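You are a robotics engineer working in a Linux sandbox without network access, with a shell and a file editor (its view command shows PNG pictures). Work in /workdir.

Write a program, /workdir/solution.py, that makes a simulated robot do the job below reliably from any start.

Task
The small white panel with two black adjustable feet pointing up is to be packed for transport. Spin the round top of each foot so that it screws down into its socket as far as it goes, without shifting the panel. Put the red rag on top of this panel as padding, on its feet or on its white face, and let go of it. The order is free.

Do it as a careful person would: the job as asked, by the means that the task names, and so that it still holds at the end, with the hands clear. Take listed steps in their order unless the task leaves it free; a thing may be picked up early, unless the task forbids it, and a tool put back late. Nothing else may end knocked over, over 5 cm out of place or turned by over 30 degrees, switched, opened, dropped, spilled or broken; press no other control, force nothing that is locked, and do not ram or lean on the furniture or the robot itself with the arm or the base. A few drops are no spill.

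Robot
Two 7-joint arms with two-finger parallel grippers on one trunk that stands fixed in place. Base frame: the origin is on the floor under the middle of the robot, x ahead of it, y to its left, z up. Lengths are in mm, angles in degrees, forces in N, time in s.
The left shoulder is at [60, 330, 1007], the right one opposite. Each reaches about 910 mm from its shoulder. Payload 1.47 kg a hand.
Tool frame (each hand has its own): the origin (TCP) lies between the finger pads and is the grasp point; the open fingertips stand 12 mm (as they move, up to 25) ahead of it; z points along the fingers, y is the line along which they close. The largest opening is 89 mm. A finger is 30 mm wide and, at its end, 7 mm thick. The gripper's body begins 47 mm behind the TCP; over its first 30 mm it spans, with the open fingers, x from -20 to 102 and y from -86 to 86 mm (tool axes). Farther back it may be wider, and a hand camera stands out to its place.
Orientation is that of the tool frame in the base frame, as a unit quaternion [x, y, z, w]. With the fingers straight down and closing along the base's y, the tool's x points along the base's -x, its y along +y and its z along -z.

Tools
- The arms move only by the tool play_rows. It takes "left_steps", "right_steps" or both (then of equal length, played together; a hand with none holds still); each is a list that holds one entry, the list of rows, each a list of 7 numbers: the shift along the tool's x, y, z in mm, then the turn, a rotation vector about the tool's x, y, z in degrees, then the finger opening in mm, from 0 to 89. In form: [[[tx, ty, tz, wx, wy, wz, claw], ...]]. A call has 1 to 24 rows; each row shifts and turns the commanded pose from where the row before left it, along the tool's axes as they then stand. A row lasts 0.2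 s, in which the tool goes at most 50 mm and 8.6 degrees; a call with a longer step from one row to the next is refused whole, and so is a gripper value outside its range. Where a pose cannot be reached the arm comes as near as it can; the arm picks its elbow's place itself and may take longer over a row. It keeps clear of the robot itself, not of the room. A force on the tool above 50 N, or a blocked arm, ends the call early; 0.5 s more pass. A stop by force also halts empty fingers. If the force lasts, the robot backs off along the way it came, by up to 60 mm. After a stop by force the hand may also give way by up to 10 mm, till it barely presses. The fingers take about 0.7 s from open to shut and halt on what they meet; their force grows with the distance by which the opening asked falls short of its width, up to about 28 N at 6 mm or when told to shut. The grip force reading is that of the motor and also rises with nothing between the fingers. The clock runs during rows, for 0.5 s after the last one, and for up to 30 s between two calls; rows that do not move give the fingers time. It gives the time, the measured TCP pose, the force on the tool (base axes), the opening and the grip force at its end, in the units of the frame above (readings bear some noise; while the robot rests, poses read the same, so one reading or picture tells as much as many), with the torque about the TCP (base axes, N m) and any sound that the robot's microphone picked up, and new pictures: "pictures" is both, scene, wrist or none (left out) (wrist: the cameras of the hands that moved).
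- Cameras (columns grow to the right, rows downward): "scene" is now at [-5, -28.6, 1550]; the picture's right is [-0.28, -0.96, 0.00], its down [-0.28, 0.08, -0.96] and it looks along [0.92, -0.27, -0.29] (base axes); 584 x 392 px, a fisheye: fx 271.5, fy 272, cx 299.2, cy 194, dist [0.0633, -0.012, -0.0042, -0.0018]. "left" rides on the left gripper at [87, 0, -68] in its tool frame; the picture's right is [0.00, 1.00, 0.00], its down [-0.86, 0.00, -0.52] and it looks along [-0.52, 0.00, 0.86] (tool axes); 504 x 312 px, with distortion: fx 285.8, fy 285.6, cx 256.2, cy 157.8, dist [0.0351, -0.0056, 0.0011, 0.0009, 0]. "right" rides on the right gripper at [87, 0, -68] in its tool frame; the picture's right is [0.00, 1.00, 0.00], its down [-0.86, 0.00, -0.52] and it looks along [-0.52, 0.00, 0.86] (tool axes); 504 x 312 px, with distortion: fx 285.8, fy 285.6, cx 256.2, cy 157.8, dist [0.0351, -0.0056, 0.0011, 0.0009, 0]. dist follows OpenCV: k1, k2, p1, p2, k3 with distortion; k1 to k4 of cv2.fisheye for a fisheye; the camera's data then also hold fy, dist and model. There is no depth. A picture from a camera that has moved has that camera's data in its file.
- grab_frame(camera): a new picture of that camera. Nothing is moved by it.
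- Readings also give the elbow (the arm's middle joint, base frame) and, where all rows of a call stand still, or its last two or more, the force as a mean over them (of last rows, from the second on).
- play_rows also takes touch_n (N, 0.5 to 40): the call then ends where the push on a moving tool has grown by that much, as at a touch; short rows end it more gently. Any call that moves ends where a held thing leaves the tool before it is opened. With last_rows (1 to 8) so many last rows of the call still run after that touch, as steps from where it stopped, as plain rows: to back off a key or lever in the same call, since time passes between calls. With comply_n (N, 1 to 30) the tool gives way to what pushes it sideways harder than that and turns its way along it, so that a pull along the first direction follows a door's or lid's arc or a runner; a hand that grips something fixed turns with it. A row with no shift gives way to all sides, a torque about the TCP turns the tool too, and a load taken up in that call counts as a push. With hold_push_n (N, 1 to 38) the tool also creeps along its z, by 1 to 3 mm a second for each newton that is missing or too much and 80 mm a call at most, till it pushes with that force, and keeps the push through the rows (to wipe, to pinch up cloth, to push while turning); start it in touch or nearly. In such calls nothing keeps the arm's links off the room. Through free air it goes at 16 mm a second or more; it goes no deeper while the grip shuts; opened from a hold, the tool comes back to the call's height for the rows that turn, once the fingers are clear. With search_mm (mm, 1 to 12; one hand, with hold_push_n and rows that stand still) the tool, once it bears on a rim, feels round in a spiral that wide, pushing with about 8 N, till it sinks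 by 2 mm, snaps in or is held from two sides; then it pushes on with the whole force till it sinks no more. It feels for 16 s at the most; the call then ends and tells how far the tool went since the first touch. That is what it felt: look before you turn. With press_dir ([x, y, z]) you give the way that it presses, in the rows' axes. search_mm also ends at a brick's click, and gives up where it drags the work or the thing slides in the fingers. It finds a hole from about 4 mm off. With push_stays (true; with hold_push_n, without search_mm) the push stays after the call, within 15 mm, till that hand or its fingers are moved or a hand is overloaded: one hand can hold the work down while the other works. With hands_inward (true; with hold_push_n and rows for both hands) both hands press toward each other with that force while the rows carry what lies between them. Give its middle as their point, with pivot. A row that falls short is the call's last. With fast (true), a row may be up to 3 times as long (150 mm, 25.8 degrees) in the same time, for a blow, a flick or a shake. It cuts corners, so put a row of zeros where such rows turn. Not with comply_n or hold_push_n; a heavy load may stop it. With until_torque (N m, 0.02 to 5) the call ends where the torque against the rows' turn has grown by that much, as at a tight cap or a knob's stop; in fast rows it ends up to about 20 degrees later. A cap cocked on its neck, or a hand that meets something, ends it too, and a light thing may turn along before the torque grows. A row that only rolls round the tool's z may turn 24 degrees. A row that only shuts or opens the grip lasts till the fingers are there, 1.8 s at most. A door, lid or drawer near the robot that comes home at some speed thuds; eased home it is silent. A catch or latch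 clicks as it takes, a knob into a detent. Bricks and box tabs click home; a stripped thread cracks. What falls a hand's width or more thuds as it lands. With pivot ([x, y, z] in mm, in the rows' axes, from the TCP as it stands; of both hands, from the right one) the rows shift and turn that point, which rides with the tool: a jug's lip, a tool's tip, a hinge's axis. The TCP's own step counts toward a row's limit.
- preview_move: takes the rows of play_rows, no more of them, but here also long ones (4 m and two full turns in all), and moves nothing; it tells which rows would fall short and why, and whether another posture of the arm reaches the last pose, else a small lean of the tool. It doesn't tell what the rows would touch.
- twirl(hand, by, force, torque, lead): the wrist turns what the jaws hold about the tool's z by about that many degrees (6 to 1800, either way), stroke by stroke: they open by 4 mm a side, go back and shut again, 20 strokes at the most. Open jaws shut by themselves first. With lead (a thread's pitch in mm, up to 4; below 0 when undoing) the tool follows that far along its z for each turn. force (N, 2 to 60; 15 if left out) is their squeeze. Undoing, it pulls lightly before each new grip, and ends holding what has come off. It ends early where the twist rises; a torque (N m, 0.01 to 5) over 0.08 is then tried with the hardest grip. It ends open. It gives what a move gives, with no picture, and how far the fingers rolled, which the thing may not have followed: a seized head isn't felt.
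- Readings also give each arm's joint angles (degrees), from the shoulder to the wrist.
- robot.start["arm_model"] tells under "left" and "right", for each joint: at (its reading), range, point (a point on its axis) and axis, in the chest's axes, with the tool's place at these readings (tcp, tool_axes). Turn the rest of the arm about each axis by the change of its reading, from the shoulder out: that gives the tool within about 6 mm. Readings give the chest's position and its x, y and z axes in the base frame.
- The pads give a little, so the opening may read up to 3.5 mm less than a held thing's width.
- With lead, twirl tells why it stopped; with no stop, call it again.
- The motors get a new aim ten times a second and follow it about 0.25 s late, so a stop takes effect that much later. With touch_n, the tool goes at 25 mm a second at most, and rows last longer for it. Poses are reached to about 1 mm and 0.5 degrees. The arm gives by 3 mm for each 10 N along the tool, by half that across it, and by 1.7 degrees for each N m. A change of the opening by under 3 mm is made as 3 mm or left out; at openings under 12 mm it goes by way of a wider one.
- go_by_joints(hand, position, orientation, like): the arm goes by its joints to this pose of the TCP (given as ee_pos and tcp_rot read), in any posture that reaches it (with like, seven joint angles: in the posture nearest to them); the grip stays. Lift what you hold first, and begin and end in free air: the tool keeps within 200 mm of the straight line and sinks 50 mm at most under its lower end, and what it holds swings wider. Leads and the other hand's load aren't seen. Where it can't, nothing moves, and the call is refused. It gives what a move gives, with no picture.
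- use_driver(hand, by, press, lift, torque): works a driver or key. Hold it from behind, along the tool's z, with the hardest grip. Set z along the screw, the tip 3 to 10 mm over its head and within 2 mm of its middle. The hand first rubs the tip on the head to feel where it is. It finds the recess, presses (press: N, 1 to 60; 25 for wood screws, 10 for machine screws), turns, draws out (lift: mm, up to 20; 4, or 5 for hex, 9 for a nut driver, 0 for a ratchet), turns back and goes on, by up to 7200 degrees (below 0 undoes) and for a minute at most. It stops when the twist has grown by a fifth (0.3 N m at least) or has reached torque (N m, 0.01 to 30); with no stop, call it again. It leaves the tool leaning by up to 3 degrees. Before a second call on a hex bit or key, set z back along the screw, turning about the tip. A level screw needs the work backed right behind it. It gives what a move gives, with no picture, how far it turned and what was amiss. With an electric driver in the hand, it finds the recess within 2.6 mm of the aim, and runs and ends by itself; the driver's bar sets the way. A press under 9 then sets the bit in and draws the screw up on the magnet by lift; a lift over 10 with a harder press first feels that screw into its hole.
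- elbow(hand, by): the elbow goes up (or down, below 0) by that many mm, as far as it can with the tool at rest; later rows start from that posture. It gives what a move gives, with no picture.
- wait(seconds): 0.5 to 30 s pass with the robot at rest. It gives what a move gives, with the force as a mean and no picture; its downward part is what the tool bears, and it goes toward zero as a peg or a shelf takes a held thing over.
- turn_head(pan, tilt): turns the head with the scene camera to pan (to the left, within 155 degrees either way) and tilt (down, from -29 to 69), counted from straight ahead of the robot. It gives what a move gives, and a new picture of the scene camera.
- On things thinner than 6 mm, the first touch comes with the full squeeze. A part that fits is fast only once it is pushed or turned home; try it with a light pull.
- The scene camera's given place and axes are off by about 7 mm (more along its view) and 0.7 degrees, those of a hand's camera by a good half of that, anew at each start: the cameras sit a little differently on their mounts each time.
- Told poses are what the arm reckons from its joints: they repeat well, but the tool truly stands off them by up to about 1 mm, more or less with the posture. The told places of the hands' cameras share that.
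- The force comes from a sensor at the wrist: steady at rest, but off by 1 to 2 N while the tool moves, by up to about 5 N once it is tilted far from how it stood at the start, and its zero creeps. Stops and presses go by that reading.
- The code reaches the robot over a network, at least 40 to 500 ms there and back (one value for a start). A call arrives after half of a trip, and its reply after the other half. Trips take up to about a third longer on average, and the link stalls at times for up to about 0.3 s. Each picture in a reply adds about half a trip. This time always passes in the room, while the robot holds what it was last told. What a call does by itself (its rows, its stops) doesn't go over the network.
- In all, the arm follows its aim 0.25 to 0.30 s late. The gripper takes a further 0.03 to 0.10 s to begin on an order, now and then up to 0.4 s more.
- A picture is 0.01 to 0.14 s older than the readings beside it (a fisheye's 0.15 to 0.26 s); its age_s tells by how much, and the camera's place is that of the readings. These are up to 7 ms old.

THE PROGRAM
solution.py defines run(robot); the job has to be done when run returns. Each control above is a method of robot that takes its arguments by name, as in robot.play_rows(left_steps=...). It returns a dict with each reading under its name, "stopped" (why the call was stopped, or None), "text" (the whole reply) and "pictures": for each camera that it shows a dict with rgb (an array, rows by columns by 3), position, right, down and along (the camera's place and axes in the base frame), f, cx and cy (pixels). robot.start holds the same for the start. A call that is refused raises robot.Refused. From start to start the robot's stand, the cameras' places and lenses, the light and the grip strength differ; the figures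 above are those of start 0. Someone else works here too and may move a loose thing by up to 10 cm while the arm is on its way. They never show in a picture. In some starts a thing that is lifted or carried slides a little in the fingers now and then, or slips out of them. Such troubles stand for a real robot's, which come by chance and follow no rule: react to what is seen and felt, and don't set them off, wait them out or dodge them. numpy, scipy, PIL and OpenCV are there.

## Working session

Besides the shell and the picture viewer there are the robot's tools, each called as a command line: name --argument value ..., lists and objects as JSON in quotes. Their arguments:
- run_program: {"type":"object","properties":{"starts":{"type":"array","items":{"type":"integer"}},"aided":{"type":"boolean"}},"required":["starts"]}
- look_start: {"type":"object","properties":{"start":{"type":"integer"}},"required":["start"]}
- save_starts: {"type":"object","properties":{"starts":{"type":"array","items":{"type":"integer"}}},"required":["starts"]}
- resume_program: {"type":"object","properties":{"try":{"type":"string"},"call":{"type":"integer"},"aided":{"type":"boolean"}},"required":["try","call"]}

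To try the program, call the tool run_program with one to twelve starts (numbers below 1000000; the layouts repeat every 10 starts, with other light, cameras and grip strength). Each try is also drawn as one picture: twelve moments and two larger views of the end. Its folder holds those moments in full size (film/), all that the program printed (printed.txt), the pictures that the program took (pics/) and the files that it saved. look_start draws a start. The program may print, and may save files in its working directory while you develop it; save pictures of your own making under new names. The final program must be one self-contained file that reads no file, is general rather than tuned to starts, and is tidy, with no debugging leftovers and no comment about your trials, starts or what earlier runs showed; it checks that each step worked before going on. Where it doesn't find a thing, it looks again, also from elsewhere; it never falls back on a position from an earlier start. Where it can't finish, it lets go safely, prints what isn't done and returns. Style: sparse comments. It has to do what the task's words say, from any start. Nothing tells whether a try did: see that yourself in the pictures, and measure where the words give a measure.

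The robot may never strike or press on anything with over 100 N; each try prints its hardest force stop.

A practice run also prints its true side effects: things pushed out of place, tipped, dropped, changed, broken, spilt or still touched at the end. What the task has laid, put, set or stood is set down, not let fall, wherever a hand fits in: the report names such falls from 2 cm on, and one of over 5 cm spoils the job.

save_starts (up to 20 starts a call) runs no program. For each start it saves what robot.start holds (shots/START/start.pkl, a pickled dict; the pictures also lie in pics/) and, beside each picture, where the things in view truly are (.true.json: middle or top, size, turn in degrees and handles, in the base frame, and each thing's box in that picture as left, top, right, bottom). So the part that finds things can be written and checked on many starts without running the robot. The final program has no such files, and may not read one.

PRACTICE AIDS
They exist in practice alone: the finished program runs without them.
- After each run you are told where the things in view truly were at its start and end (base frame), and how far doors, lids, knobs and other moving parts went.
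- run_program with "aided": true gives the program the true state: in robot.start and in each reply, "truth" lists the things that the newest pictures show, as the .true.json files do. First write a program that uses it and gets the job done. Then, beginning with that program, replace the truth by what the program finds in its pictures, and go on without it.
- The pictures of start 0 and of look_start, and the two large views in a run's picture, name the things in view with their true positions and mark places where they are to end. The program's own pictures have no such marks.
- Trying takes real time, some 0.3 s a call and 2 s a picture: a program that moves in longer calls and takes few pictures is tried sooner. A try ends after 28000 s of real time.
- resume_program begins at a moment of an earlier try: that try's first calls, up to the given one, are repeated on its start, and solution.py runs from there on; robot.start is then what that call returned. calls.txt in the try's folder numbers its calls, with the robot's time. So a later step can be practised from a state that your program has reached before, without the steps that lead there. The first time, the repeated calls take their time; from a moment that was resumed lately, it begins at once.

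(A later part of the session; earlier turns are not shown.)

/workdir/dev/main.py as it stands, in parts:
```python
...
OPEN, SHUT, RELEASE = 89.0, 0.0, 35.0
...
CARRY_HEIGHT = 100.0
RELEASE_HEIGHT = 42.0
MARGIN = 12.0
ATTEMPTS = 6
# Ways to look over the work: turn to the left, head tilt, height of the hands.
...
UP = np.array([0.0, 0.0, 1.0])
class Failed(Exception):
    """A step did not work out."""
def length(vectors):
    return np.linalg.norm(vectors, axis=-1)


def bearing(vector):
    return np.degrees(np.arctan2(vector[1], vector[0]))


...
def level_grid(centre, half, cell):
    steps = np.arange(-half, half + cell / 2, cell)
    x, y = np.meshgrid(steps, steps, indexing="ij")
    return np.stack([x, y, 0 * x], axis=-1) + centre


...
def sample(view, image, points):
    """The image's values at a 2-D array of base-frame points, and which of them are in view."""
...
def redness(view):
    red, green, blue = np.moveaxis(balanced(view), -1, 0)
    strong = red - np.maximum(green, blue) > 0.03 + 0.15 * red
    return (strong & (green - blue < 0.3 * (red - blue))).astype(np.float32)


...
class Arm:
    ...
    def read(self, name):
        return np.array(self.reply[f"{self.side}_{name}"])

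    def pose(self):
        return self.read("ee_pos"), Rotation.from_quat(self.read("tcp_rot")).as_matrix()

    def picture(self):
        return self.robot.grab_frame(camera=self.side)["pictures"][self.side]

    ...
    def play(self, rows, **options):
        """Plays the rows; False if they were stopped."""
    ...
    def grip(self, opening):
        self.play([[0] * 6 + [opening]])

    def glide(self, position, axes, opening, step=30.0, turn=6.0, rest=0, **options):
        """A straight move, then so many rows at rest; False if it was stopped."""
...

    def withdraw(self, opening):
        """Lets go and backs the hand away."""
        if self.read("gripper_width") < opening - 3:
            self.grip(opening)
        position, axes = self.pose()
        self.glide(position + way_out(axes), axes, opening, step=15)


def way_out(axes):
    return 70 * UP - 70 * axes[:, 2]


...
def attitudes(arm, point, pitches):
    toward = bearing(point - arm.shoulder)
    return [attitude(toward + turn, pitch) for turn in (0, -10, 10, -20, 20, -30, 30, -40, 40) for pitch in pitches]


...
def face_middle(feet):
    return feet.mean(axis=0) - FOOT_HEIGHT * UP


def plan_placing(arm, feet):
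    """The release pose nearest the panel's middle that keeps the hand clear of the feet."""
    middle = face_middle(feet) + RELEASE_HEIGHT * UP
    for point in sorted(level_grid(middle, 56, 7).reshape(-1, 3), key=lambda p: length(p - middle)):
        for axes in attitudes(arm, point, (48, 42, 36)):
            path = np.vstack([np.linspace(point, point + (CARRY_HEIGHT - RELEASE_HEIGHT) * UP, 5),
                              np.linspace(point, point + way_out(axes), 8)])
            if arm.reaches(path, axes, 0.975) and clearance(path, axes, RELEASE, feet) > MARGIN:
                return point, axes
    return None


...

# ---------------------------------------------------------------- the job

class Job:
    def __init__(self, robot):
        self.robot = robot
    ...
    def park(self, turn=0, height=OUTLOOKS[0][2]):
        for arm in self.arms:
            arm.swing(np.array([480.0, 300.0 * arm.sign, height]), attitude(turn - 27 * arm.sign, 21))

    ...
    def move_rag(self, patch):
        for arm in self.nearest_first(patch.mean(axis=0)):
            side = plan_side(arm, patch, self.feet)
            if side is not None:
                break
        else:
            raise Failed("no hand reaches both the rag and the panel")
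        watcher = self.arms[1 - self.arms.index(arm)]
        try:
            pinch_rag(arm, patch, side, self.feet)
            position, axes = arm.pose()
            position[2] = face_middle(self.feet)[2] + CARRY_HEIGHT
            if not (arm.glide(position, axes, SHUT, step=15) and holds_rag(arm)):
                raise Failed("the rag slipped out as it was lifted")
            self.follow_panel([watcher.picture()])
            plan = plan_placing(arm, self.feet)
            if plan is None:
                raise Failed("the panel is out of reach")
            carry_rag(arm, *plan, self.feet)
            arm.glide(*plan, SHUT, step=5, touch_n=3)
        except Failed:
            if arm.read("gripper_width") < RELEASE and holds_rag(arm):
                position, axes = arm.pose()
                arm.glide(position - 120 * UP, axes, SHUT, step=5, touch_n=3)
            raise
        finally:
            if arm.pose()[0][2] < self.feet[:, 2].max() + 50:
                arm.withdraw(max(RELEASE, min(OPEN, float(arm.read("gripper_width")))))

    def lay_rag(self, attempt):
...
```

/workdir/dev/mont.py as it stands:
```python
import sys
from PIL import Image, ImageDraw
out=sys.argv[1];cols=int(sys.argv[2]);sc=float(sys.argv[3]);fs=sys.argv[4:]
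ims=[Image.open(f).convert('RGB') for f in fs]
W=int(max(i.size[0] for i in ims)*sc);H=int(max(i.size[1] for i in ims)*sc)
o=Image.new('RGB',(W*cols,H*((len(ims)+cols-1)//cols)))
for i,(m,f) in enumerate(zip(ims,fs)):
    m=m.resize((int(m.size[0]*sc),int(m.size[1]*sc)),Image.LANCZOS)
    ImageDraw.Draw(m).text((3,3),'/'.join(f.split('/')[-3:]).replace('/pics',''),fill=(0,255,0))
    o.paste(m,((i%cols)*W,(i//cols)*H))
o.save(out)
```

run_program --starts '[30,31,32,33,34,35,36,37,38,39]'

```text
start 30: the program ran to its end; ended at 394 s after 158 calls; force stops 0; side effects: none; picture: runs/012_start30/film.png
truly, at the start (base frame, mm): left adjustable foot middle [645.0, -140.0, 1040.0], turned to 180.0 degrees (shut 0.0, open 720.0); right adjustable foot middle [815.0, -140.0, 1043.0], turned to 270.0 degrees (shut 0.0, open 720.0); red rag middle [754.0, 101.0, 943.0], its own corners [[759.0, 126.0, 926.0], [791.0, 62.0, 928.0], [832.0, 41.0, 926.0], [661.0, 124.0, 927.0]], 30% lying open; upturned base panel middle [730.0, -140.0, 963.0], turned 0.0 degrees; left leg thread middle [645.0, -140.0, 1003.0], slid to 5.0 (shut 0.0, open 20.0)
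truly, at the end (base frame, mm): left adjustable foot middle [646.0, -140.0, 1036.0], turned to -0.0 degrees (shut 0.0, open 720.0); right adjustable foot middle [816.0, -140.0, 1036.0], turned to -0.0 degrees (shut 0.0, open 720.0); red rag middle [741.0, -129.0, 964.0], its own corners [[781.0, -99.0, 944.0], [751.0, -165.0, 947.0], [721.0, -228.0, 966.0], [724.0, -54.0, 946.0]], 23% lying open; upturned base panel middle [731.0, -140.0, 963.0], turned 0.0 degrees; left leg thread middle [646.0, -140.0, 998.0], slid to -0.0 (shut 0.0, open 20.0); black bubble wrap middle [672.0, 206.0, 867.0], its own corners [[375.0, 507.0, 725.0], [450.0, -248.0, 882.0], [1005.0, -180.0, 888.0], [874.0, 513.0, 700.0]], 84% lying open; right leg thread middle [816.0, -140.0, 998.0], slid to -0.0 (shut 0.0, open 20.0)
truly, parts that move: left adjustable foot turns from 0 (shut) to 720 (open) degrees: 180 at the start, 0 to 180.1 on the way, -0 at the end; right adjustable foot turns from 0 (shut) to 720 (open) degrees: 270 at the start, -0 to 270 on the way, -0 at the end; left leg thread slides from 0 (shut) to 20 (open) mm: 5 at the start, -0 to 5 on the way, -0 at the end; right leg thread slides from 0 (shut) to 20 (open) mm: 7.5 at the start, 0 to 7.5 on the way, -0 at the end; end sliding window slides from 0 (shut) to 780 (open) mm: 0 at the start, 0 to 0 on the way, 0 at the end
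A foot is down at its stop after 184 degrees.
A foot is down at its stop after 266 degrees.
The rag lies on the panel.

start 31: the program ran to its end; ended at 445 s after 184 calls; force stops 0; side effects: none; picture: runs/012_start31/film.png
truly, at the start (base frame, mm): left adjustable foot middle [695.0, -90.0, 1040.0], turned to 180.0 degrees (shut 0.0, open 720.0); right adjustable foot middle [865.0, -90.0, 1043.0], turned to 270.0 degrees (shut 0.0, open 720.0); red rag middle [804.0, 151.0, 943.0], its own corners [[809.0, 176.0, 926.0], [841.0, 113.0, 928.0], [882.0, 92.0, 926.0], [711.0, 174.0, 927.0]], 30% lying open; upturned base panel middle [780.0, -90.0, 963.0], turned 0.0 degrees; left leg thread middle [695.0, -90.0, 1003.0], slid to 5.0 (shut 0.0, open 20.0)
truly, at the end (base frame, mm): left adjustable foot middle [696.0, -90.0, 1036.0], turned to -0.0 degrees (shut 0.0, open 720.0); right adjustable foot middle [866.0, -90.0, 1036.0], turned to 0.1 degrees (shut 0.0, open 720.0); red rag middle [798.0, -57.0, 963.0], its own corners [[830.0, -49.0, 944.0], [830.0, -122.0, 945.0], [742.0, -120.0, 944.0], [730.0, -7.0, 945.0]], 22% lying open; upturned base panel middle [781.0, -90.0, 963.0], turned 0.0 degrees; left leg thread middle [696.0, -90.0, 998.0], slid to -0.0 (shut 0.0, open 20.0)
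truly, parts that move: left adjustable foot turns from 0 (shut) to 720 (open) degrees: 180 at the start, -0 to 180 on the way, -0 at the end; right adjustable foot turns from 0 (shut) to 720 (open) degrees: 270 at the start, 0.1 to 270 on the way, 0.1 at the end; left leg thread slides from 0 (shut) to 20 (open) mm: 5 at the start, -0 to 5 on the way, -0 at the end; right leg thread slides from 0 (shut) to 20 (open) mm: 7.5 at the start, 0 to 7.5 on the way, 0 at the end; end sliding window slides from 0 (shut) to 780 (open) mm: 0 at the start, 0 to 0 on the way, 0 at the end
A foot is down at its stop after 180 degrees.
A foot is down at its stop after 276 degrees.
The rag lies on the panel.

start 32: the program ran to its end; ended at 456 s after 170 calls; force stops 0; side effects: none; picture: runs/012_start32/film.png
truly, at the start (base frame, mm): left adjustable foot middle [645.0, -90.0, 1040.0], turned to 180.0 degrees (shut 0.0, open 720.0); right adjustable foot middle [815.0, -90.0, 1043.0], turned to 270.0 degrees (shut 0.0, open 720.0); red rag middle [754.0, 151.0, 943.0], its own corners [[759.0, 176.0, 926.0], [791.0, 112.0, 928.0], [832.0, 91.0, 926.0], [661.0, 174.0, 927.0]], 30% lying open; upturned base panel middle [730.0, -90.0, 963.0], turned 0.0 degrees; left leg thread middle [645.0, -90.0, 1003.0], slid to 5.0 (shut 0.0, open 20.0)
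truly, at the end (base frame, mm): left adjustable foot middle [646.0, -90.0, 1036.0], turned to -0.0 degrees (shut 0.0, open 720.0); right adjustable foot middle [816.0, -90.0, 1036.0], turned to -0.0 degrees (shut 0.0, open 720.0); red rag middle [743.0, -90.0, 964.0], its own corners [[773.0, -104.0, 944.0], [723.0, -120.0, 944.0], [763.0, -175.0, 944.0], [720.0, 7.0, 945.0]], 24% lying open; upturned base panel middle [731.0, -90.0, 963.0], turned 0.0 degrees; left leg thread middle [646.0, -90.0, 998.0], slid to -0.0 (shut 0.0, open 20.0); black bubble wrap middle [672.0, 256.0, 867.0], its own corners [[375.0, 557.0, 725.0], [450.0, -198.0, 882.0], [1005.0, -130.0, 888.0], [874.0, 563.0, 700.0]], 84% lying open
truly, parts that move: left adjustable foot turns from 0 (shut) to 720 (open) degrees: 180 at the start, 0 to 180 on the way, -0 at the end; right adjustable foot turns from 0 (shut) to 720 (open) degrees: 270 at the start, 0 to 270 on the way, -0 at the end; left leg thread slides from 0 (shut) to 20 (open) mm: 5 at the start, 0 to 5 on the way, -0 at the end; right leg thread slides from 0 (shut) to 20 (open) mm: 7.5 at the start, -0 to 7.5 on the way, -0 at the end; end sliding window slides from 0 (shut) to 780 (open) mm: 0 at the start, 0 to 0 on the way, 0 at the end
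A foot is down at its stop after 180 degrees.
A foot is down at its stop after 264 degrees.
The rag lies on the panel.

start 33: the program ran to its end; ended at 438 s after 166 calls; force stops 0; side effects: none; picture: runs/012_start33/film.png
truly, at the start (base frame, mm): left adjustable foot middle [645.0, -140.0, 1040.0], turned to 180.0 degrees (shut 0.0, open 720.0); right adjustable foot middle [815.0, -140.0, 1043.0], turned to 270.0 degrees (shut 0.0, open 720.0); red rag middle [754.0, 101.0, 943.0], its own corners [[759.0, 126.0, 926.0], [791.0, 62.0, 928.0], [832.0, 41.0, 926.0], [661.0, 124.0, 927.0]], 30% lying open; upturned base panel middle [730.0, -140.0, 963.0], turned 0.0 degrees; left leg thread middle [645.0, -140.0, 1003.0], slid to 5.0 (shut 0.0, open 20.0)
truly, at the end (base frame, mm): left adjustable foot middle [645.0, -139.0, 1036.0], turned to -0.0 degrees (shut 0.0, open 720.0); right adjustable foot middle [815.0, -139.0, 1036.0], turned to 0.0 degrees (shut 0.0, open 720.0); red rag middle [743.0, -137.0, 964.0], its own corners [[764.0, -137.0, 944.0], [726.0, -177.0, 944.0], [762.0, -219.0, 944.0], [735.0, -58.0, 946.0]], 21% lying open; upturned base panel middle [730.0, -139.0, 963.0], turned 0.0 degrees; left leg thread middle [645.0, -139.0, 998.0], slid to -0.0 (shut 0.0, open 20.0); black bubble wrap middle [672.0, 206.0, 867.0], its own corners [[375.0, 507.0, 725.0], [450.0, -248.0, 882.0], [1005.0, -180.0, 888.0], [874.0, 513.0, 700.0]], 84% lying open; right leg thread middle [815.0, -139.0, 998.0], slid to 0.0 (shut 0.0, open 20.0)
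truly, parts that move: left adjustable foot turns from 0 (shut) to 720 (open) degrees: 180 at the start, -0 to 180.2 on the way, -0 at the end; right adjustable foot turns from 0 (shut) to 720 (open) degrees: 270 at the start, 0 to 270 on the way, 0 at the end; left leg thread slides from 0 (shut) to 20 (open) mm: 5 at the start, -0 to 5 on the way, -0 at the end; right leg thread slides from 0 (shut) to 20 (open) mm: 7.5 at the start, 0 to 7.5 on the way, 0 at the end; end sliding window slides from 0 (shut) to 780 (open) mm: 0 at the start, 0 to 0 on the way, 0 at the end
A foot is down at its stop after 186 degrees.
A foot is down at its stop after 264 degrees.
The rag lies on the panel.

start 34: the program ran to its end; ended at 611 s after 289 calls; force stops 0; side effects: rag red on the floor; picture: runs/012_start34/film.png
truly, at the start (base frame, mm): left adjustable foot middle [695.0, -90.0, 1040.0], turned to 180.0 degrees (shut 0.0, open 720.0); right adjustable foot middle [865.0, -90.0, 1043.0], turned to 270.0 degrees (shut 0.0, open 720.0); red rag middle [804.0, 151.0, 943.0], its own corners [[809.0, 176.0, 926.0], [841.0, 113.0, 928.0], [882.0, 92.0, 926.0], [711.0, 174.0, 927.0]], 30% lying open; upturned base panel middle [780.0, -90.0, 963.0], turned 0.0 degrees; left leg thread middle [695.0, -90.0, 1003.0], slid to 5.0 (shut 0.0, open 20.0)
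truly, at the end (base frame, mm): left adjustable foot middle [697.0, -89.0, 1036.0], turned to -0.0 degrees (shut 0.0, open 720.0); right adjustable foot middle [867.0, -91.0, 1036.0], turned to 0.1 degrees (shut 0.0, open 720.0); red rag middle [376.0, 195.0, 8.0], its own corners [[406.0, 331.0, 6.0], [249.0, 196.0, 9.0], [282.0, 90.0, 10.0], [512.0, 141.0, 14.0]], 55% lying open; upturned base panel middle [782.0, -90.0, 963.0], turned -1.0 degrees; left leg thread middle [697.0, -89.0, 998.0], slid to -0.0 (shut 0.0, open 20.0)
truly, parts that move: left adjustable foot turns from 0 (shut) to 720 (open) degrees: 180 at the start, 0 to 180 on the way, -0 at the end; right adjustable foot turns from 0 (shut) to 720 (open) degrees: 270 at the start, 0 to 270 on the way, 0.1 at the end; left leg thread slides from 0 (shut) to 20 (open) mm: 5 at the start, -0 to 5 on the way, -0 at the end; right leg thread slides from 0 (shut) to 20 (open) mm: 7.5 at the start, 0 to 7.5 on the way, 0 at the end; end sliding window slides from 0 (shut) to 780 (open) mm: 0 at the start, 0 to 0 on the way, 0 at the end
A foot is down at its stop after 180 degrees.
A foot is down at its stop after 276 degrees.
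Attempt 1: the rag was not found.
Attempt 2: the rag was not found.
Attempt 3: the rag was not found.
Attempt 4: the rag was not found.
Attempt 5: the rag was not found.
Attempt 6: the rag was not found.
Not done: laying the rag on the panel (the rag was not found).

start 35: the program ran to its end; ended at 447 s after 171 calls; force stops 0; side effects: none; picture: runs/012_start35/film.png
truly, at the start (base frame, mm): left adjustable foot middle [645.0, -90.0, 1040.0], turned to 180.0 degrees (shut 0.0, open 720.0); right adjustable foot middle [815.0, -90.0, 1043.0], turned to 270.0 degrees (shut 0.0, open 720.0); red rag middle [754.0, 151.0, 943.0], its own corners [[759.0, 176.0, 926.0], [791.0, 113.0, 928.0], [832.0, 92.0, 926.0], [661.0, 174.0, 927.0]], 30% lying open; upturned base panel middle [730.0, -90.0, 963.0], turned 0.0 degrees; left leg thread middle [645.0, -90.0, 1003.0], slid to 5.0 (shut 0.0, open 20.0)
truly, at the end (base frame, mm): left adjustable foot middle [645.0, -89.0, 1036.0], turned to -0.0 degrees (shut 0.0, open 720.0); right adjustable foot middle [815.0, -89.0, 1036.0], turned to -0.0 degrees (shut 0.0, open 720.0); red rag middle [744.0, -80.0, 966.0], its own corners [[771.0, -55.0, 945.0], [744.0, -130.0, 947.0], [785.0, -156.0, 948.0], [696.0, 16.0, 944.0]], 26% lying open; upturned base panel middle [730.0, -89.0, 963.0], turned 0.0 degrees; left leg thread middle [645.0, -89.0, 998.0], slid to -0.0 (shut 0.0, open 20.0); black bubble wrap middle [672.0, 256.0, 867.0], its own corners [[375.0, 557.0, 725.0], [450.0, -198.0, 882.0], [1005.0, -130.0, 888.0], [874.0, 563.0, 700.0]], 84% lying open
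truly, parts that move: left adjustable foot turns from 0 (shut) to 720 (open) degrees: 180 at the start, 0 to 180.1 on the way, -0 at the end; right adjustable foot turns from 0 (shut) to 720 (open) degrees: 270 at the start, 0 to 270 on the way, -0 at the end; left leg thread slides from 0 (shut) to 20 (open) mm: 5 at the start, 0 to 5 on the way, -0 at the end; right leg thread slides from 0 (shut) to 20 (open) mm: 7.5 at the start, -0 to 7.5 on the way, -0 at the end; end sliding window slides from 0 (shut) to 780 (open) mm: 0 at the start, 0 to 0 on the way, 0 at the end
A foot is down at its stop after 178 degrees.
A foot is down at its stop after 266 degrees.
The rag lies on the panel.

start 36: the program ran to its end; ended at 510 s after 162 calls; force stops 0; side effects: none; picture: runs/012_start36/film.png
truly, at the start (base frame, mm): left adjustable foot middle [645.0, -140.0, 1040.0], turned to 180.0 degrees (shut 0.0, open 720.0); right adjustable foot middle [815.0, -140.0, 1043.0], turned to 270.0 degrees (shut 0.0, open 720.0); red rag middle [754.0, 101.0, 943.0], its own corners [[759.0, 126.0, 926.0], [791.0, 62.0, 928.0], [832.0, 41.0, 926.0], [661.0, 124.0, 927.0]], 30% lying open; upturned base panel middle [730.0, -140.0, 963.0], turned 0.0 degrees; left leg thread middle [645.0, -140.0, 1003.0], slid to 5.0 (shut 0.0, open 20.0); black bubble wrap middle [672.0, 206.0, 867.0], its own corners [[375.0, 507.0, 725.0], [450.0, -248.0, 882.0], [1005.0, -180.0, 888.0], [874.0, 513.0, 700.0]], 84% lying open
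truly, at the end (base frame, mm): left adjustable foot middle [646.0, -140.0, 1036.0], turned to -0.0 degrees (shut 0.0, open 720.0); right adjustable foot middle [816.0, -140.0, 1036.0], turned to -0.0 degrees (shut 0.0, open 720.0); red rag middle [737.0, -140.0, 964.0], its own corners [[766.0, -145.0, 944.0], [725.0, -180.0, 944.0], [740.0, -231.0, 944.0], [726.0, -47.0, 945.0]], 25% lying open; upturned base panel middle [730.0, -140.0, 963.0], turned 0.0 degrees; left leg thread middle [645.0, -140.0, 998.0], slid to -0.0 (shut 0.0, open 20.0); black bubble wrap middle [672.0, 206.0, 867.0], its own corners [[375.0, 507.0, 725.0], [450.0, -248.0, 882.0], [1005.0, -180.0, 888.0], [874.0, 513.0, 700.0]], 84% lying open; right leg thread middle [815.0, -140.0, 998.0], slid to -0.0 (shut 0.0, open 20.0)
truly, parts that move: left adjustable foot turns from 0 (shut) to 720 (open) degrees: 180 at the start, -0 to 180.2 on the way, -0 at the end; right adjustable foot turns from 0 (shut) to 720 (open) degrees: 270 at the start, 0 to 270 on the way, -0 at the end; left leg thread slides from 0 (shut) to 20 (open) mm: 5 at the start, 0 to 5 on the way, -0 at the end; right leg thread slides from 0 (shut) to 20 (open) mm: 7.5 at the start, -0 to 7.5 on the way, -0 at the end; end sliding window slides from 0 (shut) to 780 (open) mm: 0 at the start, 0 to 0 on the way, 0 at the end
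A foot is down at its stop after 184 degrees.
A foot is down at its stop after 266 degrees.
The rag lies on the panel.

start 37: the program ran to its end; ended at 447 s after 172 calls; force stops 0; side effects: none; picture: runs/012_start37/film.png
truly, at the start (base frame, mm): left adjustable foot middle [695.0, -90.0, 1040.0], turned to 180.0 degrees (shut 0.0, open 720.0); right adjustable foot middle [865.0, -90.0, 1043.0], turned to 270.0 degrees (shut 0.0, open 720.0); red rag middle [804.0, 151.0, 943.0], its own corners [[809.0, 176.0, 926.0], [841.0, 112.0, 928.0], [882.0, 91.0, 926.0], [711.0, 174.0, 927.0]], 30% lying open; upturned base panel middle [780.0, -90.0, 963.0], turned 0.0 degrees; left leg thread middle [695.0, -90.0, 1003.0], slid to 5.0 (shut 0.0, open 20.0)
truly, at the end (base frame, mm): left adjustable foot middle [696.0, -90.0, 1036.0], turned to -0.0 degrees (shut 0.0, open 720.0); right adjustable foot middle [866.0, -90.0, 1036.0], turned to -0.0 degrees (shut 0.0, open 720.0); red rag middle [797.0, -62.0, 960.0], its own corners [[828.0, -33.0, 945.0], [809.0, -84.0, 945.0], [780.0, -160.0, 944.0], [732.0, 4.0, 945.0]], 25% lying open; upturned base panel middle [781.0, -90.0, 963.0], turned 0.0 degrees; left leg thread middle [696.0, -90.0, 998.0], slid to -0.0 (shut 0.0, open 20.0)
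truly, parts that move: left adjustable foot turns from 0 (shut) to 720 (open) degrees: 180 at the start, 0 to 180 on the way, -0 at the end; right adjustable foot turns from 0 (shut) to 720 (open) degrees: 270 at the start, 0 to 270 on the way, -0 at the end; left leg thread slides from 0 (shut) to 20 (open) mm: 5 at the start, 0 to 5 on the way, -0 at the end; right leg thread slides from 0 (shut) to 20 (open) mm: 7.5 at the start, -0 to 7.5 on the way, -0 at the end; end sliding window slides from 0 (shut) to 780 (open) mm: 0 at the start, 0 to 0 on the way, 0 at the end
A foot is down at its stop after 182 degrees.
A foot is down at its stop after 276 degrees.
The rag lies on the panel.

start 38: the program ran to its end; ended at 407 s after 155 calls; force stops 0; side effects: none; picture: runs/012_start38/film.png
truly, at the start (base frame, mm): left adjustable foot middle [645.0, -90.0, 1040.0], turned to 180.0 degrees (shut 0.0, open 720.0); right adjustable foot middle [815.0, -90.0, 1043.0], turned to 270.0 degrees (shut 0.0, open 720.0); red rag middle [754.0, 151.0, 943.0], its own corners [[759.0, 176.0, 926.0], [791.0, 112.0, 928.0], [832.0, 91.0, 926.0], [661.0, 174.0, 927.0]], 30% lying open; upturned base panel middle [730.0, -90.0, 963.0], turned 0.0 degrees; left leg thread middle [645.0, -90.0, 1003.0], slid to 5.0 (shut 0.0, open 20.0)
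truly, at the end (base frame, mm): left adjustable foot middle [646.0, -90.0, 1036.0], turned to -0.0 degrees (shut 0.0, open 720.0); right adjustable foot middle [816.0, -90.0, 1036.0], turned to -0.0 degrees (shut 0.0, open 720.0); red rag middle [745.0, -79.0, 965.0], its own corners [[769.0, -73.0, 944.0], [722.0, -118.0, 944.0], [775.0, -154.0, 944.0], [698.0, 9.0, 945.0]], 23% lying open; upturned base panel middle [731.0, -90.0, 963.0], turned 0.0 degrees; left leg thread middle [646.0, -90.0, 998.0], slid to -0.0 (shut 0.0, open 20.0); black bubble wrap middle [672.0, 256.0, 867.0], its own corners [[375.0, 557.0, 725.0], [450.0, -198.0, 882.0], [1005.0, -130.0, 888.0], [874.0, 563.0, 700.0]], 84% lying open
truly, parts that move: left adjustable foot turns from 0 (shut) to 720 (open) degrees: 180 at the start, 0 to 180 on the way, -0 at the end; right adjustable foot turns from 0 (shut) to 720 (open) degrees: 270 at the start, 0 to 270 on the way, -0 at the end; left leg thread slides from 0 (shut) to 20 (open) mm: 5 at the start, 0 to 5 on the way, -0 at the end; right leg thread slides from 0 (shut) to 20 (open) mm: 7.5 at the start, 0 to 7.5 on the way, -0 at the end; end sliding window slides from 0 (shut) to 780 (open) mm: 0 at the start, 0 to 0 on the way, 0 at the end
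A foot is down at its stop after 174 degrees.
A foot is down at its stop after 276 degrees.
The rag lies on the panel.

start 39: the program ran to its end; ended at 465 s after 166 calls; force stops 0; side effects: none; picture: runs/012_start39/film.png
truly, at the start (base frame, mm): left adjustable foot middle [645.0, -140.0, 1040.0], turned to 180.0 degrees (shut 0.0, open 720.0); right adjustable foot middle [815.0, -140.0, 1043.0], turned to 270.0 degrees (shut 0.0, open 720.0); red rag middle [754.0, 101.0, 943.0], its own corners [[759.0, 126.0, 926.0], [791.0, 63.0, 928.0], [832.0, 42.0, 926.0], [661.0, 124.0, 927.0]], 30% lying open; upturned base panel middle [730.0, -140.0, 963.0], turned 0.0 degrees; left leg thread middle [645.0, -140.0, 1003.0], slid to 5.0 (shut 0.0, open 20.0)
truly, at the end (base frame, mm): left adjustable foot middle [645.0, -139.0, 1036.0], turned to -0.0 degrees (shut 0.0, open 720.0); right adjustable foot middle [815.0, -139.0, 1036.0], turned to -0.0 degrees (shut 0.0, open 720.0); red rag middle [730.0, -138.0, 966.0], its own corners [[759.0, -106.0, 944.0], [745.0, -189.0, 944.0], [736.0, -212.0, 944.0], [712.0, -57.0, 945.0]], 22% lying open; upturned base panel middle [730.0, -139.0, 963.0], turned 0.0 degrees; left leg thread middle [645.0, -139.0, 998.0], slid to -0.0 (shut 0.0, open 20.0); black bubble wrap middle [672.0, 206.0, 867.0], its own corners [[375.0, 507.0, 725.0], [450.0, -248.0, 882.0], [1005.0, -180.0, 888.0], [874.0, 513.0, 700.0]], 84% lying open; right leg thread middle [815.0, -139.0, 998.0], slid to -0.0 (shut 0.0, open 20.0)
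truly, parts that move: left adjustable foot turns from 0 (shut) to 720 (open) degrees: 180 at the start, 0 to 180.2 on the way, -0 at the end; right adjustable foot turns from 0 (shut) to 720 (open) degrees: 270 at the start, 0 to 270 on the way, -0 at the end; left leg thread slides from 0 (shut) to 20 (open) mm: 5 at the start, -0 to 5 on the way, -0 at the end; right leg thread slides from 0 (shut) to 20 (open) mm: 7.5 at the start, 0 to 7.5 on the way, -0 at the end; end sliding window slides from 0 (shut) to 780 (open) mm: 0 at the start, 0 to 0 on the way, 0 at the end
A foot is down at its stop after 180 degrees.
A foot is down at its stop after 270 degrees.
The rag lies on the panel.
```

```bash
cd /workdir; cp solution.py dev/main_v3.py; sed -n '156,192p' runs/012_start34/calls.txt | tr '\n' ';'; echo; ls runs/012_start34/pics/*.png | sed 's/.*\///' | sed -n '22,40p' | tr '\n' ' '; ls runs/012_start34/film
```

```text
156 435.1 s play_rows;157 435.3 s grab_frame;158 438.7 s play_rows;159 442.2 s play_rows;160 444.3 s play_rows;161 444.6 s grab_frame;162 448.6 s play_rows;163 449.5 s play_rows;164 452.6 s play_rows;165 453.8 s play_rows;166 456.4 s play_rows;167 457.4 s play_rows;168 460.0 s go_by_joints;169 461.5 s play_rows;170 462.7 s turn_head;171 463.1 s grab_frame;172 463.4 s grab_frame;173 464.9 s go_by_joints;174 466.1 s go_by_joints;175 467.4 s turn_head;176 467.8 s grab_frame;177 468.1 s grab_frame;178 470.0 s go_by_joints;179 471.9 s go_by_joints;180 473.5 s turn_head;181 473.8 s grab_frame;182 474.2 s grab_frame;183 477.0 s play_rows;184 479.6 s play_rows;185 481.4 s turn_head;186 481.7 s grab_frame;187 482.1 s grab_frame;188 484.1 s go_by_joints;189 485.8 s go_by_joints;190 487.3 s turn_head;191 487.7 s grab_frame;192 488.1 s grab_frame;
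155_right.png 168_right.png 183_right.png 187_scene.png 188_right.png 189_left.png 191_left.png 193_left.png 197_right.png 207_scene.png 208_right.png 209_left.png 212_scene.png 213_right.png 214_left.png 217_scene.png 218_right.png 219_left.png 222_scene.png 00_0s.png
01_55s.png
02_102s.png
03_173s.png
04_279s.png
05_394s.png
06_487s.png
07_517s.png
08_542s.png
09_567s.png
10_588s.png
11_611s.png
```

View /workdir/runs/012_start34/film.png

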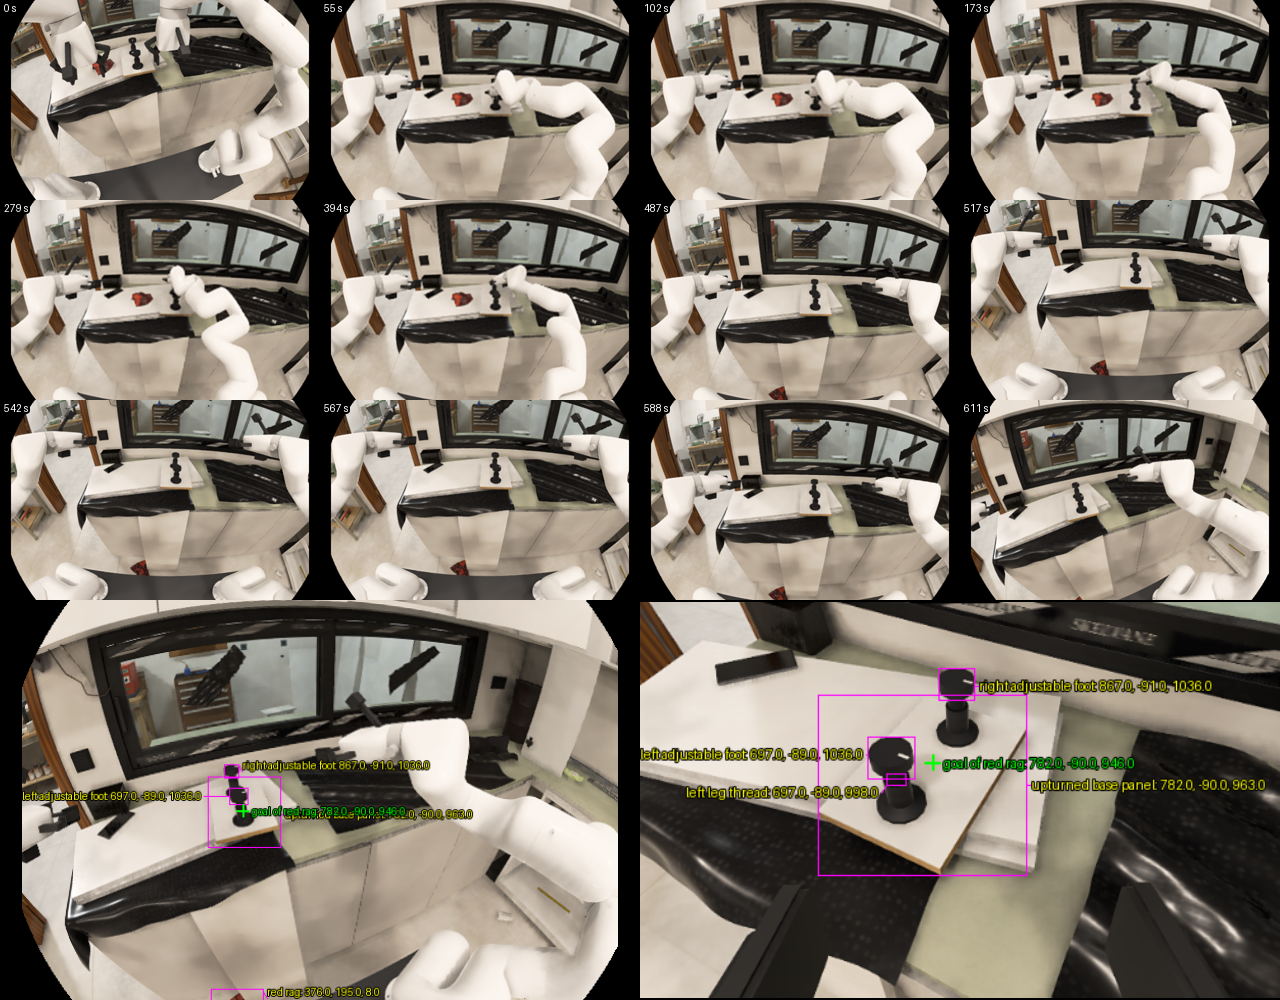

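```bash
cd /workdir; cp dev/main.py solution.py; cat >> solution.py <<'EOF'

def run(robot):
    from PIL import Image
    left, right = Arm(robot, "left"), Arm(robot, "right")
    def st(tag):
        p, a = left.pose()
        for arm in (left, right):
            r = robot.grab_frame(camera=arm.side)
            Image.fromarray(r["pictures"][arm.side]["rgb"]).save(f"x_{tag}_{arm.side}.png")
        print(tag, p, round(bearing(a[:, 2])), left.read("gripper_width"), left.read("contact_force"), [(t["centre"], t["top_z"]) for t in r.get("truth", []) if "rag" in t["name"]])
    st("a")
    left.grip(RELEASE); st("b")
    left.withdraw(RELEASE); st("c")
    left.grip(OPEN); left.play([[0] * 6 + [OPEN]] * 5); st("d")
EOF
```

```text
(no output)
```

resume_program --try "012_start34" --call 164 --aided true

```text
start 34: the program ran to its end; ended at 464 s after 12 calls; force stops 0; side effects: rag red is still touched; picture: runs/013_start34/film.png
truly, at the start (base frame, mm): left adjustable foot middle [695.0, -90.0, 1040.0], turned to 180.0 degrees (shut 0.0, open 720.0); right adjustable foot middle [865.0, -90.0, 1043.0], turned to 270.0 degrees (shut 0.0, open 720.0); red rag middle [804.0, 151.0, 943.0], its own corners [[809.0, 176.0, 926.0], [841.0, 113.0, 928.0], [882.0, 92.0, 926.0], [711.0, 174.0, 927.0]], 30% lying open; upturned base panel middle [780.0, -90.0, 963.0], turned 0.0 degrees; left leg thread middle [695.0, -90.0, 1003.0], slid to 5.0 (shut 0.0, open 20.0)
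truly, at the end (base frame, mm): left adjustable foot middle [697.0, -89.0, 1036.0], turned to -0.0 degrees (shut 0.0, open 720.0); right adjustable foot middle [867.0, -91.0, 1036.0], turned to 0.1 degrees (shut 0.0, open 720.0); red rag middle [739.0, -40.0, 1026.0], its own corners [[739.0, -9.0, 955.0], [734.0, -51.0, 944.0], [699.0, -49.0, 968.0], [716.0, -33.0, 985.0]], 13% lying open; upturned base panel middle [782.0, -90.0, 963.0], turned -1.0 degrees; left leg thread middle [697.0, -89.0, 998.0], slid to -0.0 (shut 0.0, open 20.0); right leg thread middle [867.0, -91.0, 998.0], slid to 0.0 (shut 0.0, open 20.0); white door leaf middle [815.0, 143.0, 917.0], turned -78.0 degrees; white door leaf middle [802.0, 133.0, 899.0], turned -79.0 degrees; black bubble wrap middle [722.0, 256.0, 867.0], its own corners [[425.0, 557.0, 725.0], [500.0, -198.0, 882.0], [1055.0, -130.0, 888.0], [924.0, 563.0, 700.0]], 84% lying open; end sliding window middle [1121.0, -145.0, 1270.0], slid to 0.0 (shut 0.0, open 780.0); mobile phone middle [875.0, 380.0, 930.0], turned -128.0 degrees
truly, parts that move: left adjustable foot turns from 0 (shut) to 720 (open) degrees: 180 at the start, 0 to 180 on the way, -0 at the end; right adjustable foot turns from 0 (shut) to 720 (open) degrees: 270 at the start, 0 to 270 on the way, 0.1 at the end; left leg thread slides from 0 (shut) to 20 (open) mm: 5 at the start, -0 to 5 on the way, -0 at the end; right leg thread slides from 0 (shut) to 20 (open) mm: 7.5 at the start, 0 to 7.5 on the way, 0 at the end; end sliding window slides from 0 (shut) to 780 (open) mm: 0 at the start, 0 to 0 on the way, 0 at the end
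a [794.4 -48.3 988.9] -57 7.2 [-0.2  0.4 -0.4] [([808.0, -80.0, 981.0], 1031.0)]
b [794.3 -48.4 989.2] -57 35.2 [-0.4  0.5 -0.5] [([804.0, -79.0, 970.0], 1016.0)]
c [ 7.628e+02 -8.000e-01  1.100e+03] -57 35.2 [-0.3  0.4 -0.4] [([762.0, -23.0, 1030.0], 1108.0)]
d [ 7.6290e+02 -1.0000e+00  1.1001e+03] -57 88.4 [-0.1  0.3 -0.3] [([739.0, -40.0, 1026.0], 1112.0)]
```

```bash
cd /workdir/runs/013_start34; python3 ../../dev/mont.py /tmp/m.png 2 1.15 x_a_left.png x_a_right.png x_b_left.png x_b_right.png x_c_left.png x_c_right.png x_d_left.png x_d_right.png
```

```text
(no output)
```

View /tmp/m.png

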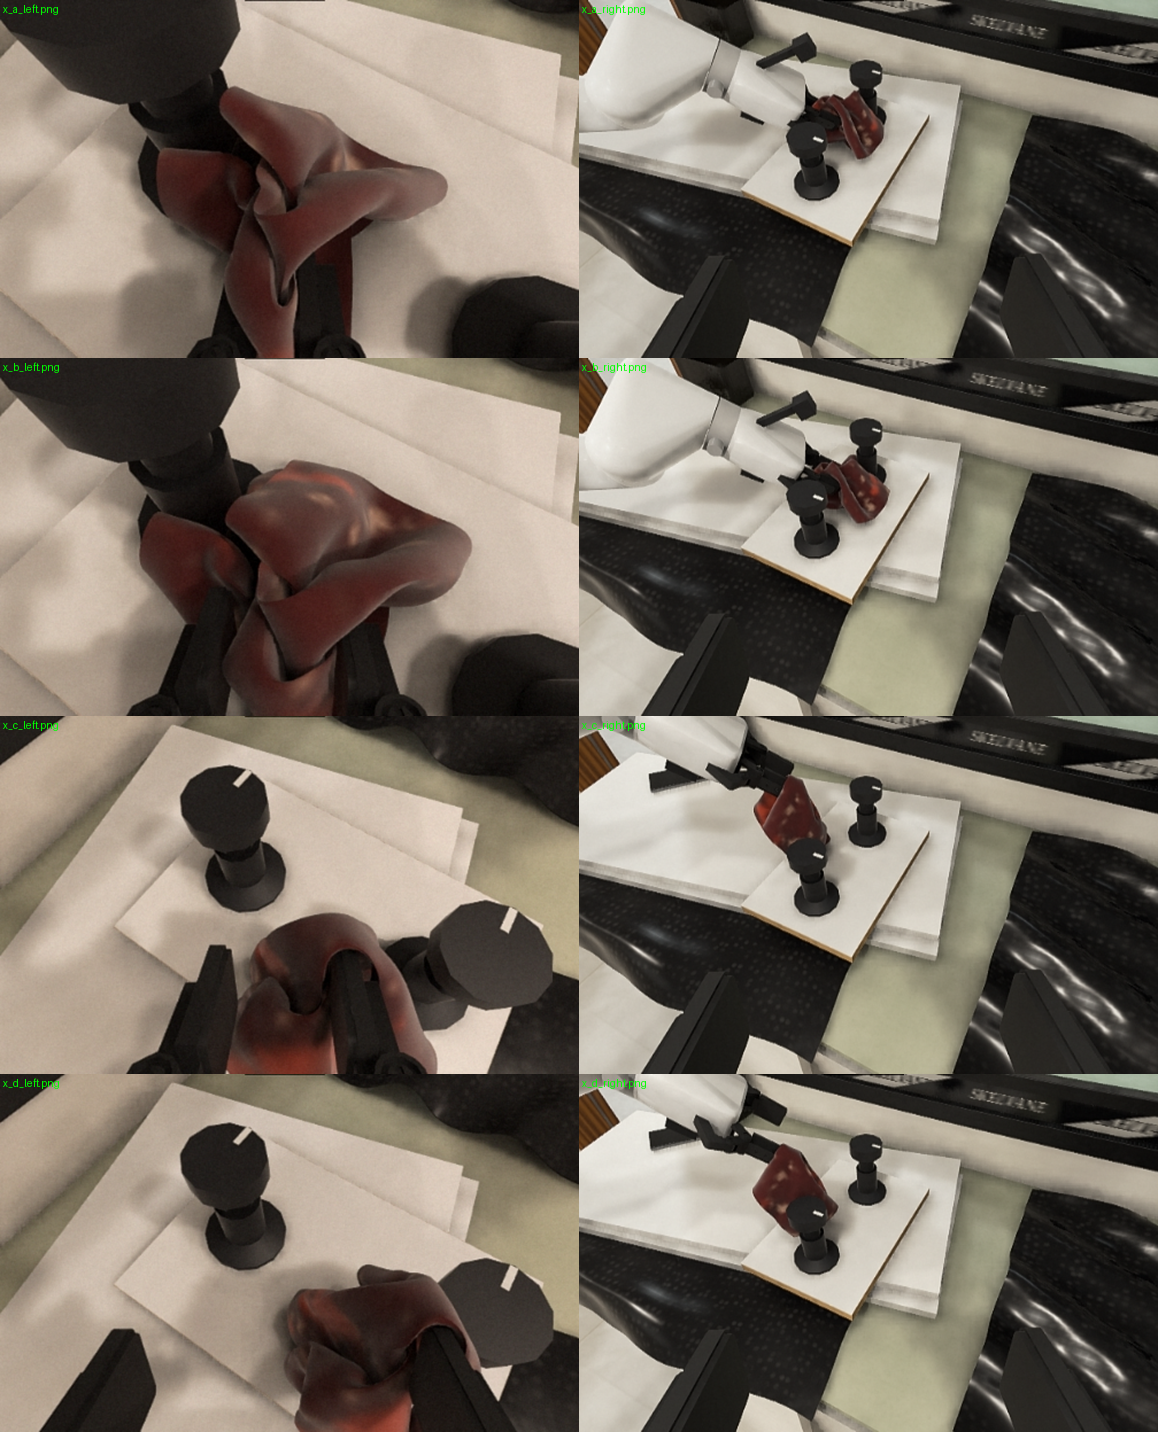

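```bash
cd /workdir; python3 - <<'EOF'
s = open('dev/main.py').read()
def rep(a, b):
    global s
    assert s.count(a) == 1, (s.count(a), a)
    s = s.replace(a, b)
rep('''    def withdraw(self, opening):
        """Lets go and backs the hand away."""
        if self.read("gripper_width") < opening - 3:
            self.grip(opening)
        position, axes = self.pose()
        self.glide(position + way_out(axes), axes, opening, step=15)


def way_out(axes):
    return 70 * UP - 70 * axes[:, 2]
''', '''    def withdraw(self, opening, slope=1.0):
        """Lets go and backs the hand away."""
        if self.read("gripper_width") < opening - 3:
            self.grip(opening)
        position, axes = self.pose()
        for waypoint in way_out(position, axes, slope):
            self.glide(waypoint, axes, opening, step=10)


def way_out(position, axes, slope):
    """Two waypoints: back along the fingers, at that share of their slope, and then up."""
    back = -75 * axes[:, 2]
    return position + back * [1, 1, slope], position + back + 70 * UP
''')
rep('''MARGIN = 12.0
''', '''SLOPES_OUT = (1.0, 0.3, 0.0)
MARGIN = 12.0
''')
rep('''    middle = face_middle(feet) + RELEASE_HEIGHT * UP
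    for point in sorted(level_grid(middle, 56, 7).reshape(-1, 3), key=lambda p: length(p - middle)):
        for axes in attitudes(arm, point, (48, 42, 36)):
            path = np.vstack([np.linspace(point, point + (CARRY_HEIGHT - RELEASE_HEIGHT) * UP, 5),
                              np.linspace(point, point + way_out(axes), 8)])
''', '''    middle = face_middle(feet) + RELEASE_HEIGHT * UP
    for point in sorted(level_grid(middle, 56, 7).reshape(-1, 3), key=lambda p: length(p - middle)):
        for axes in attitudes(arm, point, (48, 42, 36)):
            ends = [point + (CARRY_HEIGHT - RELEASE_HEIGHT) * UP, *way_out(point, axes, min(SLOPES_OUT))]
            path = np.linspace(point, ends, 6).reshape(-1, 3)
''')
rep('''

# ---------------------------------------------------------------- the job
''', '''

def let_go(arm, watcher):
    """Slides the fingers out of the cloth; if it clings, sets it down again and slides out flatter."""
    position, axes = arm.pose()
    opening = float(np.clip(arm.read("gripper_width"), RELEASE, OPEN))
    for slope in SLOPES_OUT:
        if length(arm.pose()[0] - position) > 5:
            arm.glide(position, axes, opening, step=5, touch_n=4)
        arm.withdraw(opening, slope)
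        if find_rag([watcher.picture()], arm.pose()[0] - 30 * UP, 56) is None:
            return
    raise Failed("the rag clings to the hand")


# ---------------------------------------------------------------- the job
''')
rep('''                arm.withdraw(max(RELEASE, min(OPEN, float(arm.read("gripper_width")))))
''', '''                let_go(arm, watcher)
''')
open('dev/main.py', 'w').write(s)
EOF
python3 dev/t6.py | head -3
cat > dev/snag.py <<'EOF'

def run(robot):
    global way_out, find_rag
    from PIL import Image
    left, right = Arm(robot, "left"), Arm(robot, "right")
    real_way, real_find, n = way_out, find_rag, [0]
    def old(position, axes, slope):
        global way_out
        way_out = real_way
        return [position + 70 * UP - 70 * axes[:, 2]]
    if FORCE: way_out = old
    def spy(views, centre, half):
        r = real_find(views, centre, half)
        Image.fromarray(views[0]["rgb"]).save(f"x_{n[0]}.png"); n[0] += 1
        print("check", centre.round(), "area", None if r is None else len(r) * 16, "raw", sample(views[0], redness(views[0]), level_grid(centre, half, 4))[0].sum() * 16)
        return r
    find_rag = spy
    let_go(left, right)
    Job.park(type("J", (), {"arms": [left]}))
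    right.picture()
EOF
(cat dev/main.py; echo "FORCE = False"; cat dev/snag.py) > solution.py
```

```text
(730, -140) right [(50, 30), (50, 30)] (array([ 0., 42., 42.]), -73) 0.4s lllllllll
(780, -90) right [(50, 30), (38, 20)] (array([ 7., 42., 42.]), -67) 0.4s lllllllll
(730, -90) right [(50, 30), (50, 30)] (array([ 7., 42., 42.]), -69) 0.5s lllllllll
```

resume_program --try "012_start34" --call 164 --aided true

```text
start 34: the program ran to its end; ended at 476 s after 12 calls; force stops 0; side effects: none; picture: runs/014_start34/film.png
truly, at the start (base frame, mm): left adjustable foot middle [695.0, -90.0, 1040.0], turned to 180.0 degrees (shut 0.0, open 720.0); right adjustable foot middle [865.0, -90.0, 1043.0], turned to 270.0 degrees (shut 0.0, open 720.0); red rag middle [804.0, 151.0, 943.0], its own corners [[809.0, 176.0, 926.0], [841.0, 113.0, 928.0], [882.0, 92.0, 926.0], [711.0, 174.0, 927.0]], 30% lying open; upturned base panel middle [780.0, -90.0, 963.0], turned 0.0 degrees; left leg thread middle [695.0, -90.0, 1003.0], slid to 5.0 (shut 0.0, open 20.0)
truly, at the end (base frame, mm): left adjustable foot middle [697.0, -89.0, 1036.0], turned to -0.0 degrees (shut 0.0, open 720.0); right adjustable foot middle [867.0, -91.0, 1036.0], turned to 0.1 degrees (shut 0.0, open 720.0); red rag middle [768.0, -38.0, 962.0], its own corners [[775.0, 22.0, 930.0], [764.0, -32.0, 944.0], [747.0, -70.0, 949.0], [752.0, -6.0, 946.0]], 20% lying open; upturned base panel middle [782.0, -90.0, 963.0], turned -1.0 degrees; left leg thread middle [697.0, -89.0, 998.0], slid to -0.0 (shut 0.0, open 20.0)
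truly, parts that move: left adjustable foot turns from 0 (shut) to 720 (open) degrees: 180 at the start, -0 to 180 on the way, -0 at the end; right adjustable foot turns from 0 (shut) to 720 (open) degrees: 270 at the start, 0.1 to 270 on the way, 0.1 at the end; left leg thread slides from 0 (shut) to 20 (open) mm: 5 at the start, -0 to 5 on the way, -0 at the end; end sliding window slides from 0 (shut) to 780 (open) mm: 0 at the start, 0 to 0 on the way, 0 at the end; right leg thread slides from 0 (shut) to 20 (open) mm: 0 at the start, 0 to 0 on the way, 0 at the end
check [ 761.    3. 1074.] area 5008 raw 4882.0938
check [ 761.    2. 1072.] area None raw 0.0
```

```bash
cd /workdir; (cat dev/main.py; echo "FORCE = True"; cat dev/snag.py) > solution.py
```

```text
(no output)
```

resume_program --try "012_start34" --call 164 --aided true

```text
start 34: the program ran to its end; ended at 476 s after 11 calls; force stops 0; side effects: none; picture: runs/015_start34/film.png
truly, at the start (base frame, mm): left adjustable foot middle [695.0, -90.0, 1040.0], turned to 180.0 degrees (shut 0.0, open 720.0); right adjustable foot middle [865.0, -90.0, 1043.0], turned to 270.0 degrees (shut 0.0, open 720.0); red rag middle [804.0, 151.0, 943.0], its own corners [[809.0, 176.0, 926.0], [841.0, 113.0, 928.0], [882.0, 92.0, 926.0], [711.0, 174.0, 927.0]], 30% lying open; upturned base panel middle [780.0, -90.0, 963.0], turned 0.0 degrees; left leg thread middle [695.0, -90.0, 1003.0], slid to 5.0 (shut 0.0, open 20.0)
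truly, at the end (base frame, mm): left adjustable foot middle [697.0, -89.0, 1036.0], turned to -0.0 degrees (shut 0.0, open 720.0); right adjustable foot middle [867.0, -91.0, 1036.0], turned to 0.1 degrees (shut 0.0, open 720.0); red rag middle [768.0, -47.0, 960.0], its own corners [[747.0, 3.0, 953.0], [768.0, -66.0, 944.0], [726.0, -54.0, 945.0], [740.0, -48.0, 947.0]], 19% lying open; upturned base panel middle [782.0, -90.0, 963.0], turned -1.0 degrees; left leg thread middle [697.0, -89.0, 998.0], slid to -0.0 (shut 0.0, open 20.0)
truly, parts that move: left adjustable foot turns from 0 (shut) to 720 (open) degrees: 180 at the start, -0 to 180 on the way, -0 at the end; right adjustable foot turns from 0 (shut) to 720 (open) degrees: 270 at the start, 0.1 to 270 on the way, 0.1 at the end; left leg thread slides from 0 (shut) to 20 (open) mm: 5 at the start, -0 to 5 on the way, -0 at the end; end sliding window slides from 0 (shut) to 780 (open) mm: 0 at the start, 0 to 0 on the way, 0 at the end; right leg thread slides from 0 (shut) to 20 (open) mm: 0 at the start, 0 to 0 on the way, 0 at the end
check [ 763.   -0. 1069.] area 4048 raw 3988.0625
check [ 760.    2. 1074.] area None raw 0.0
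```

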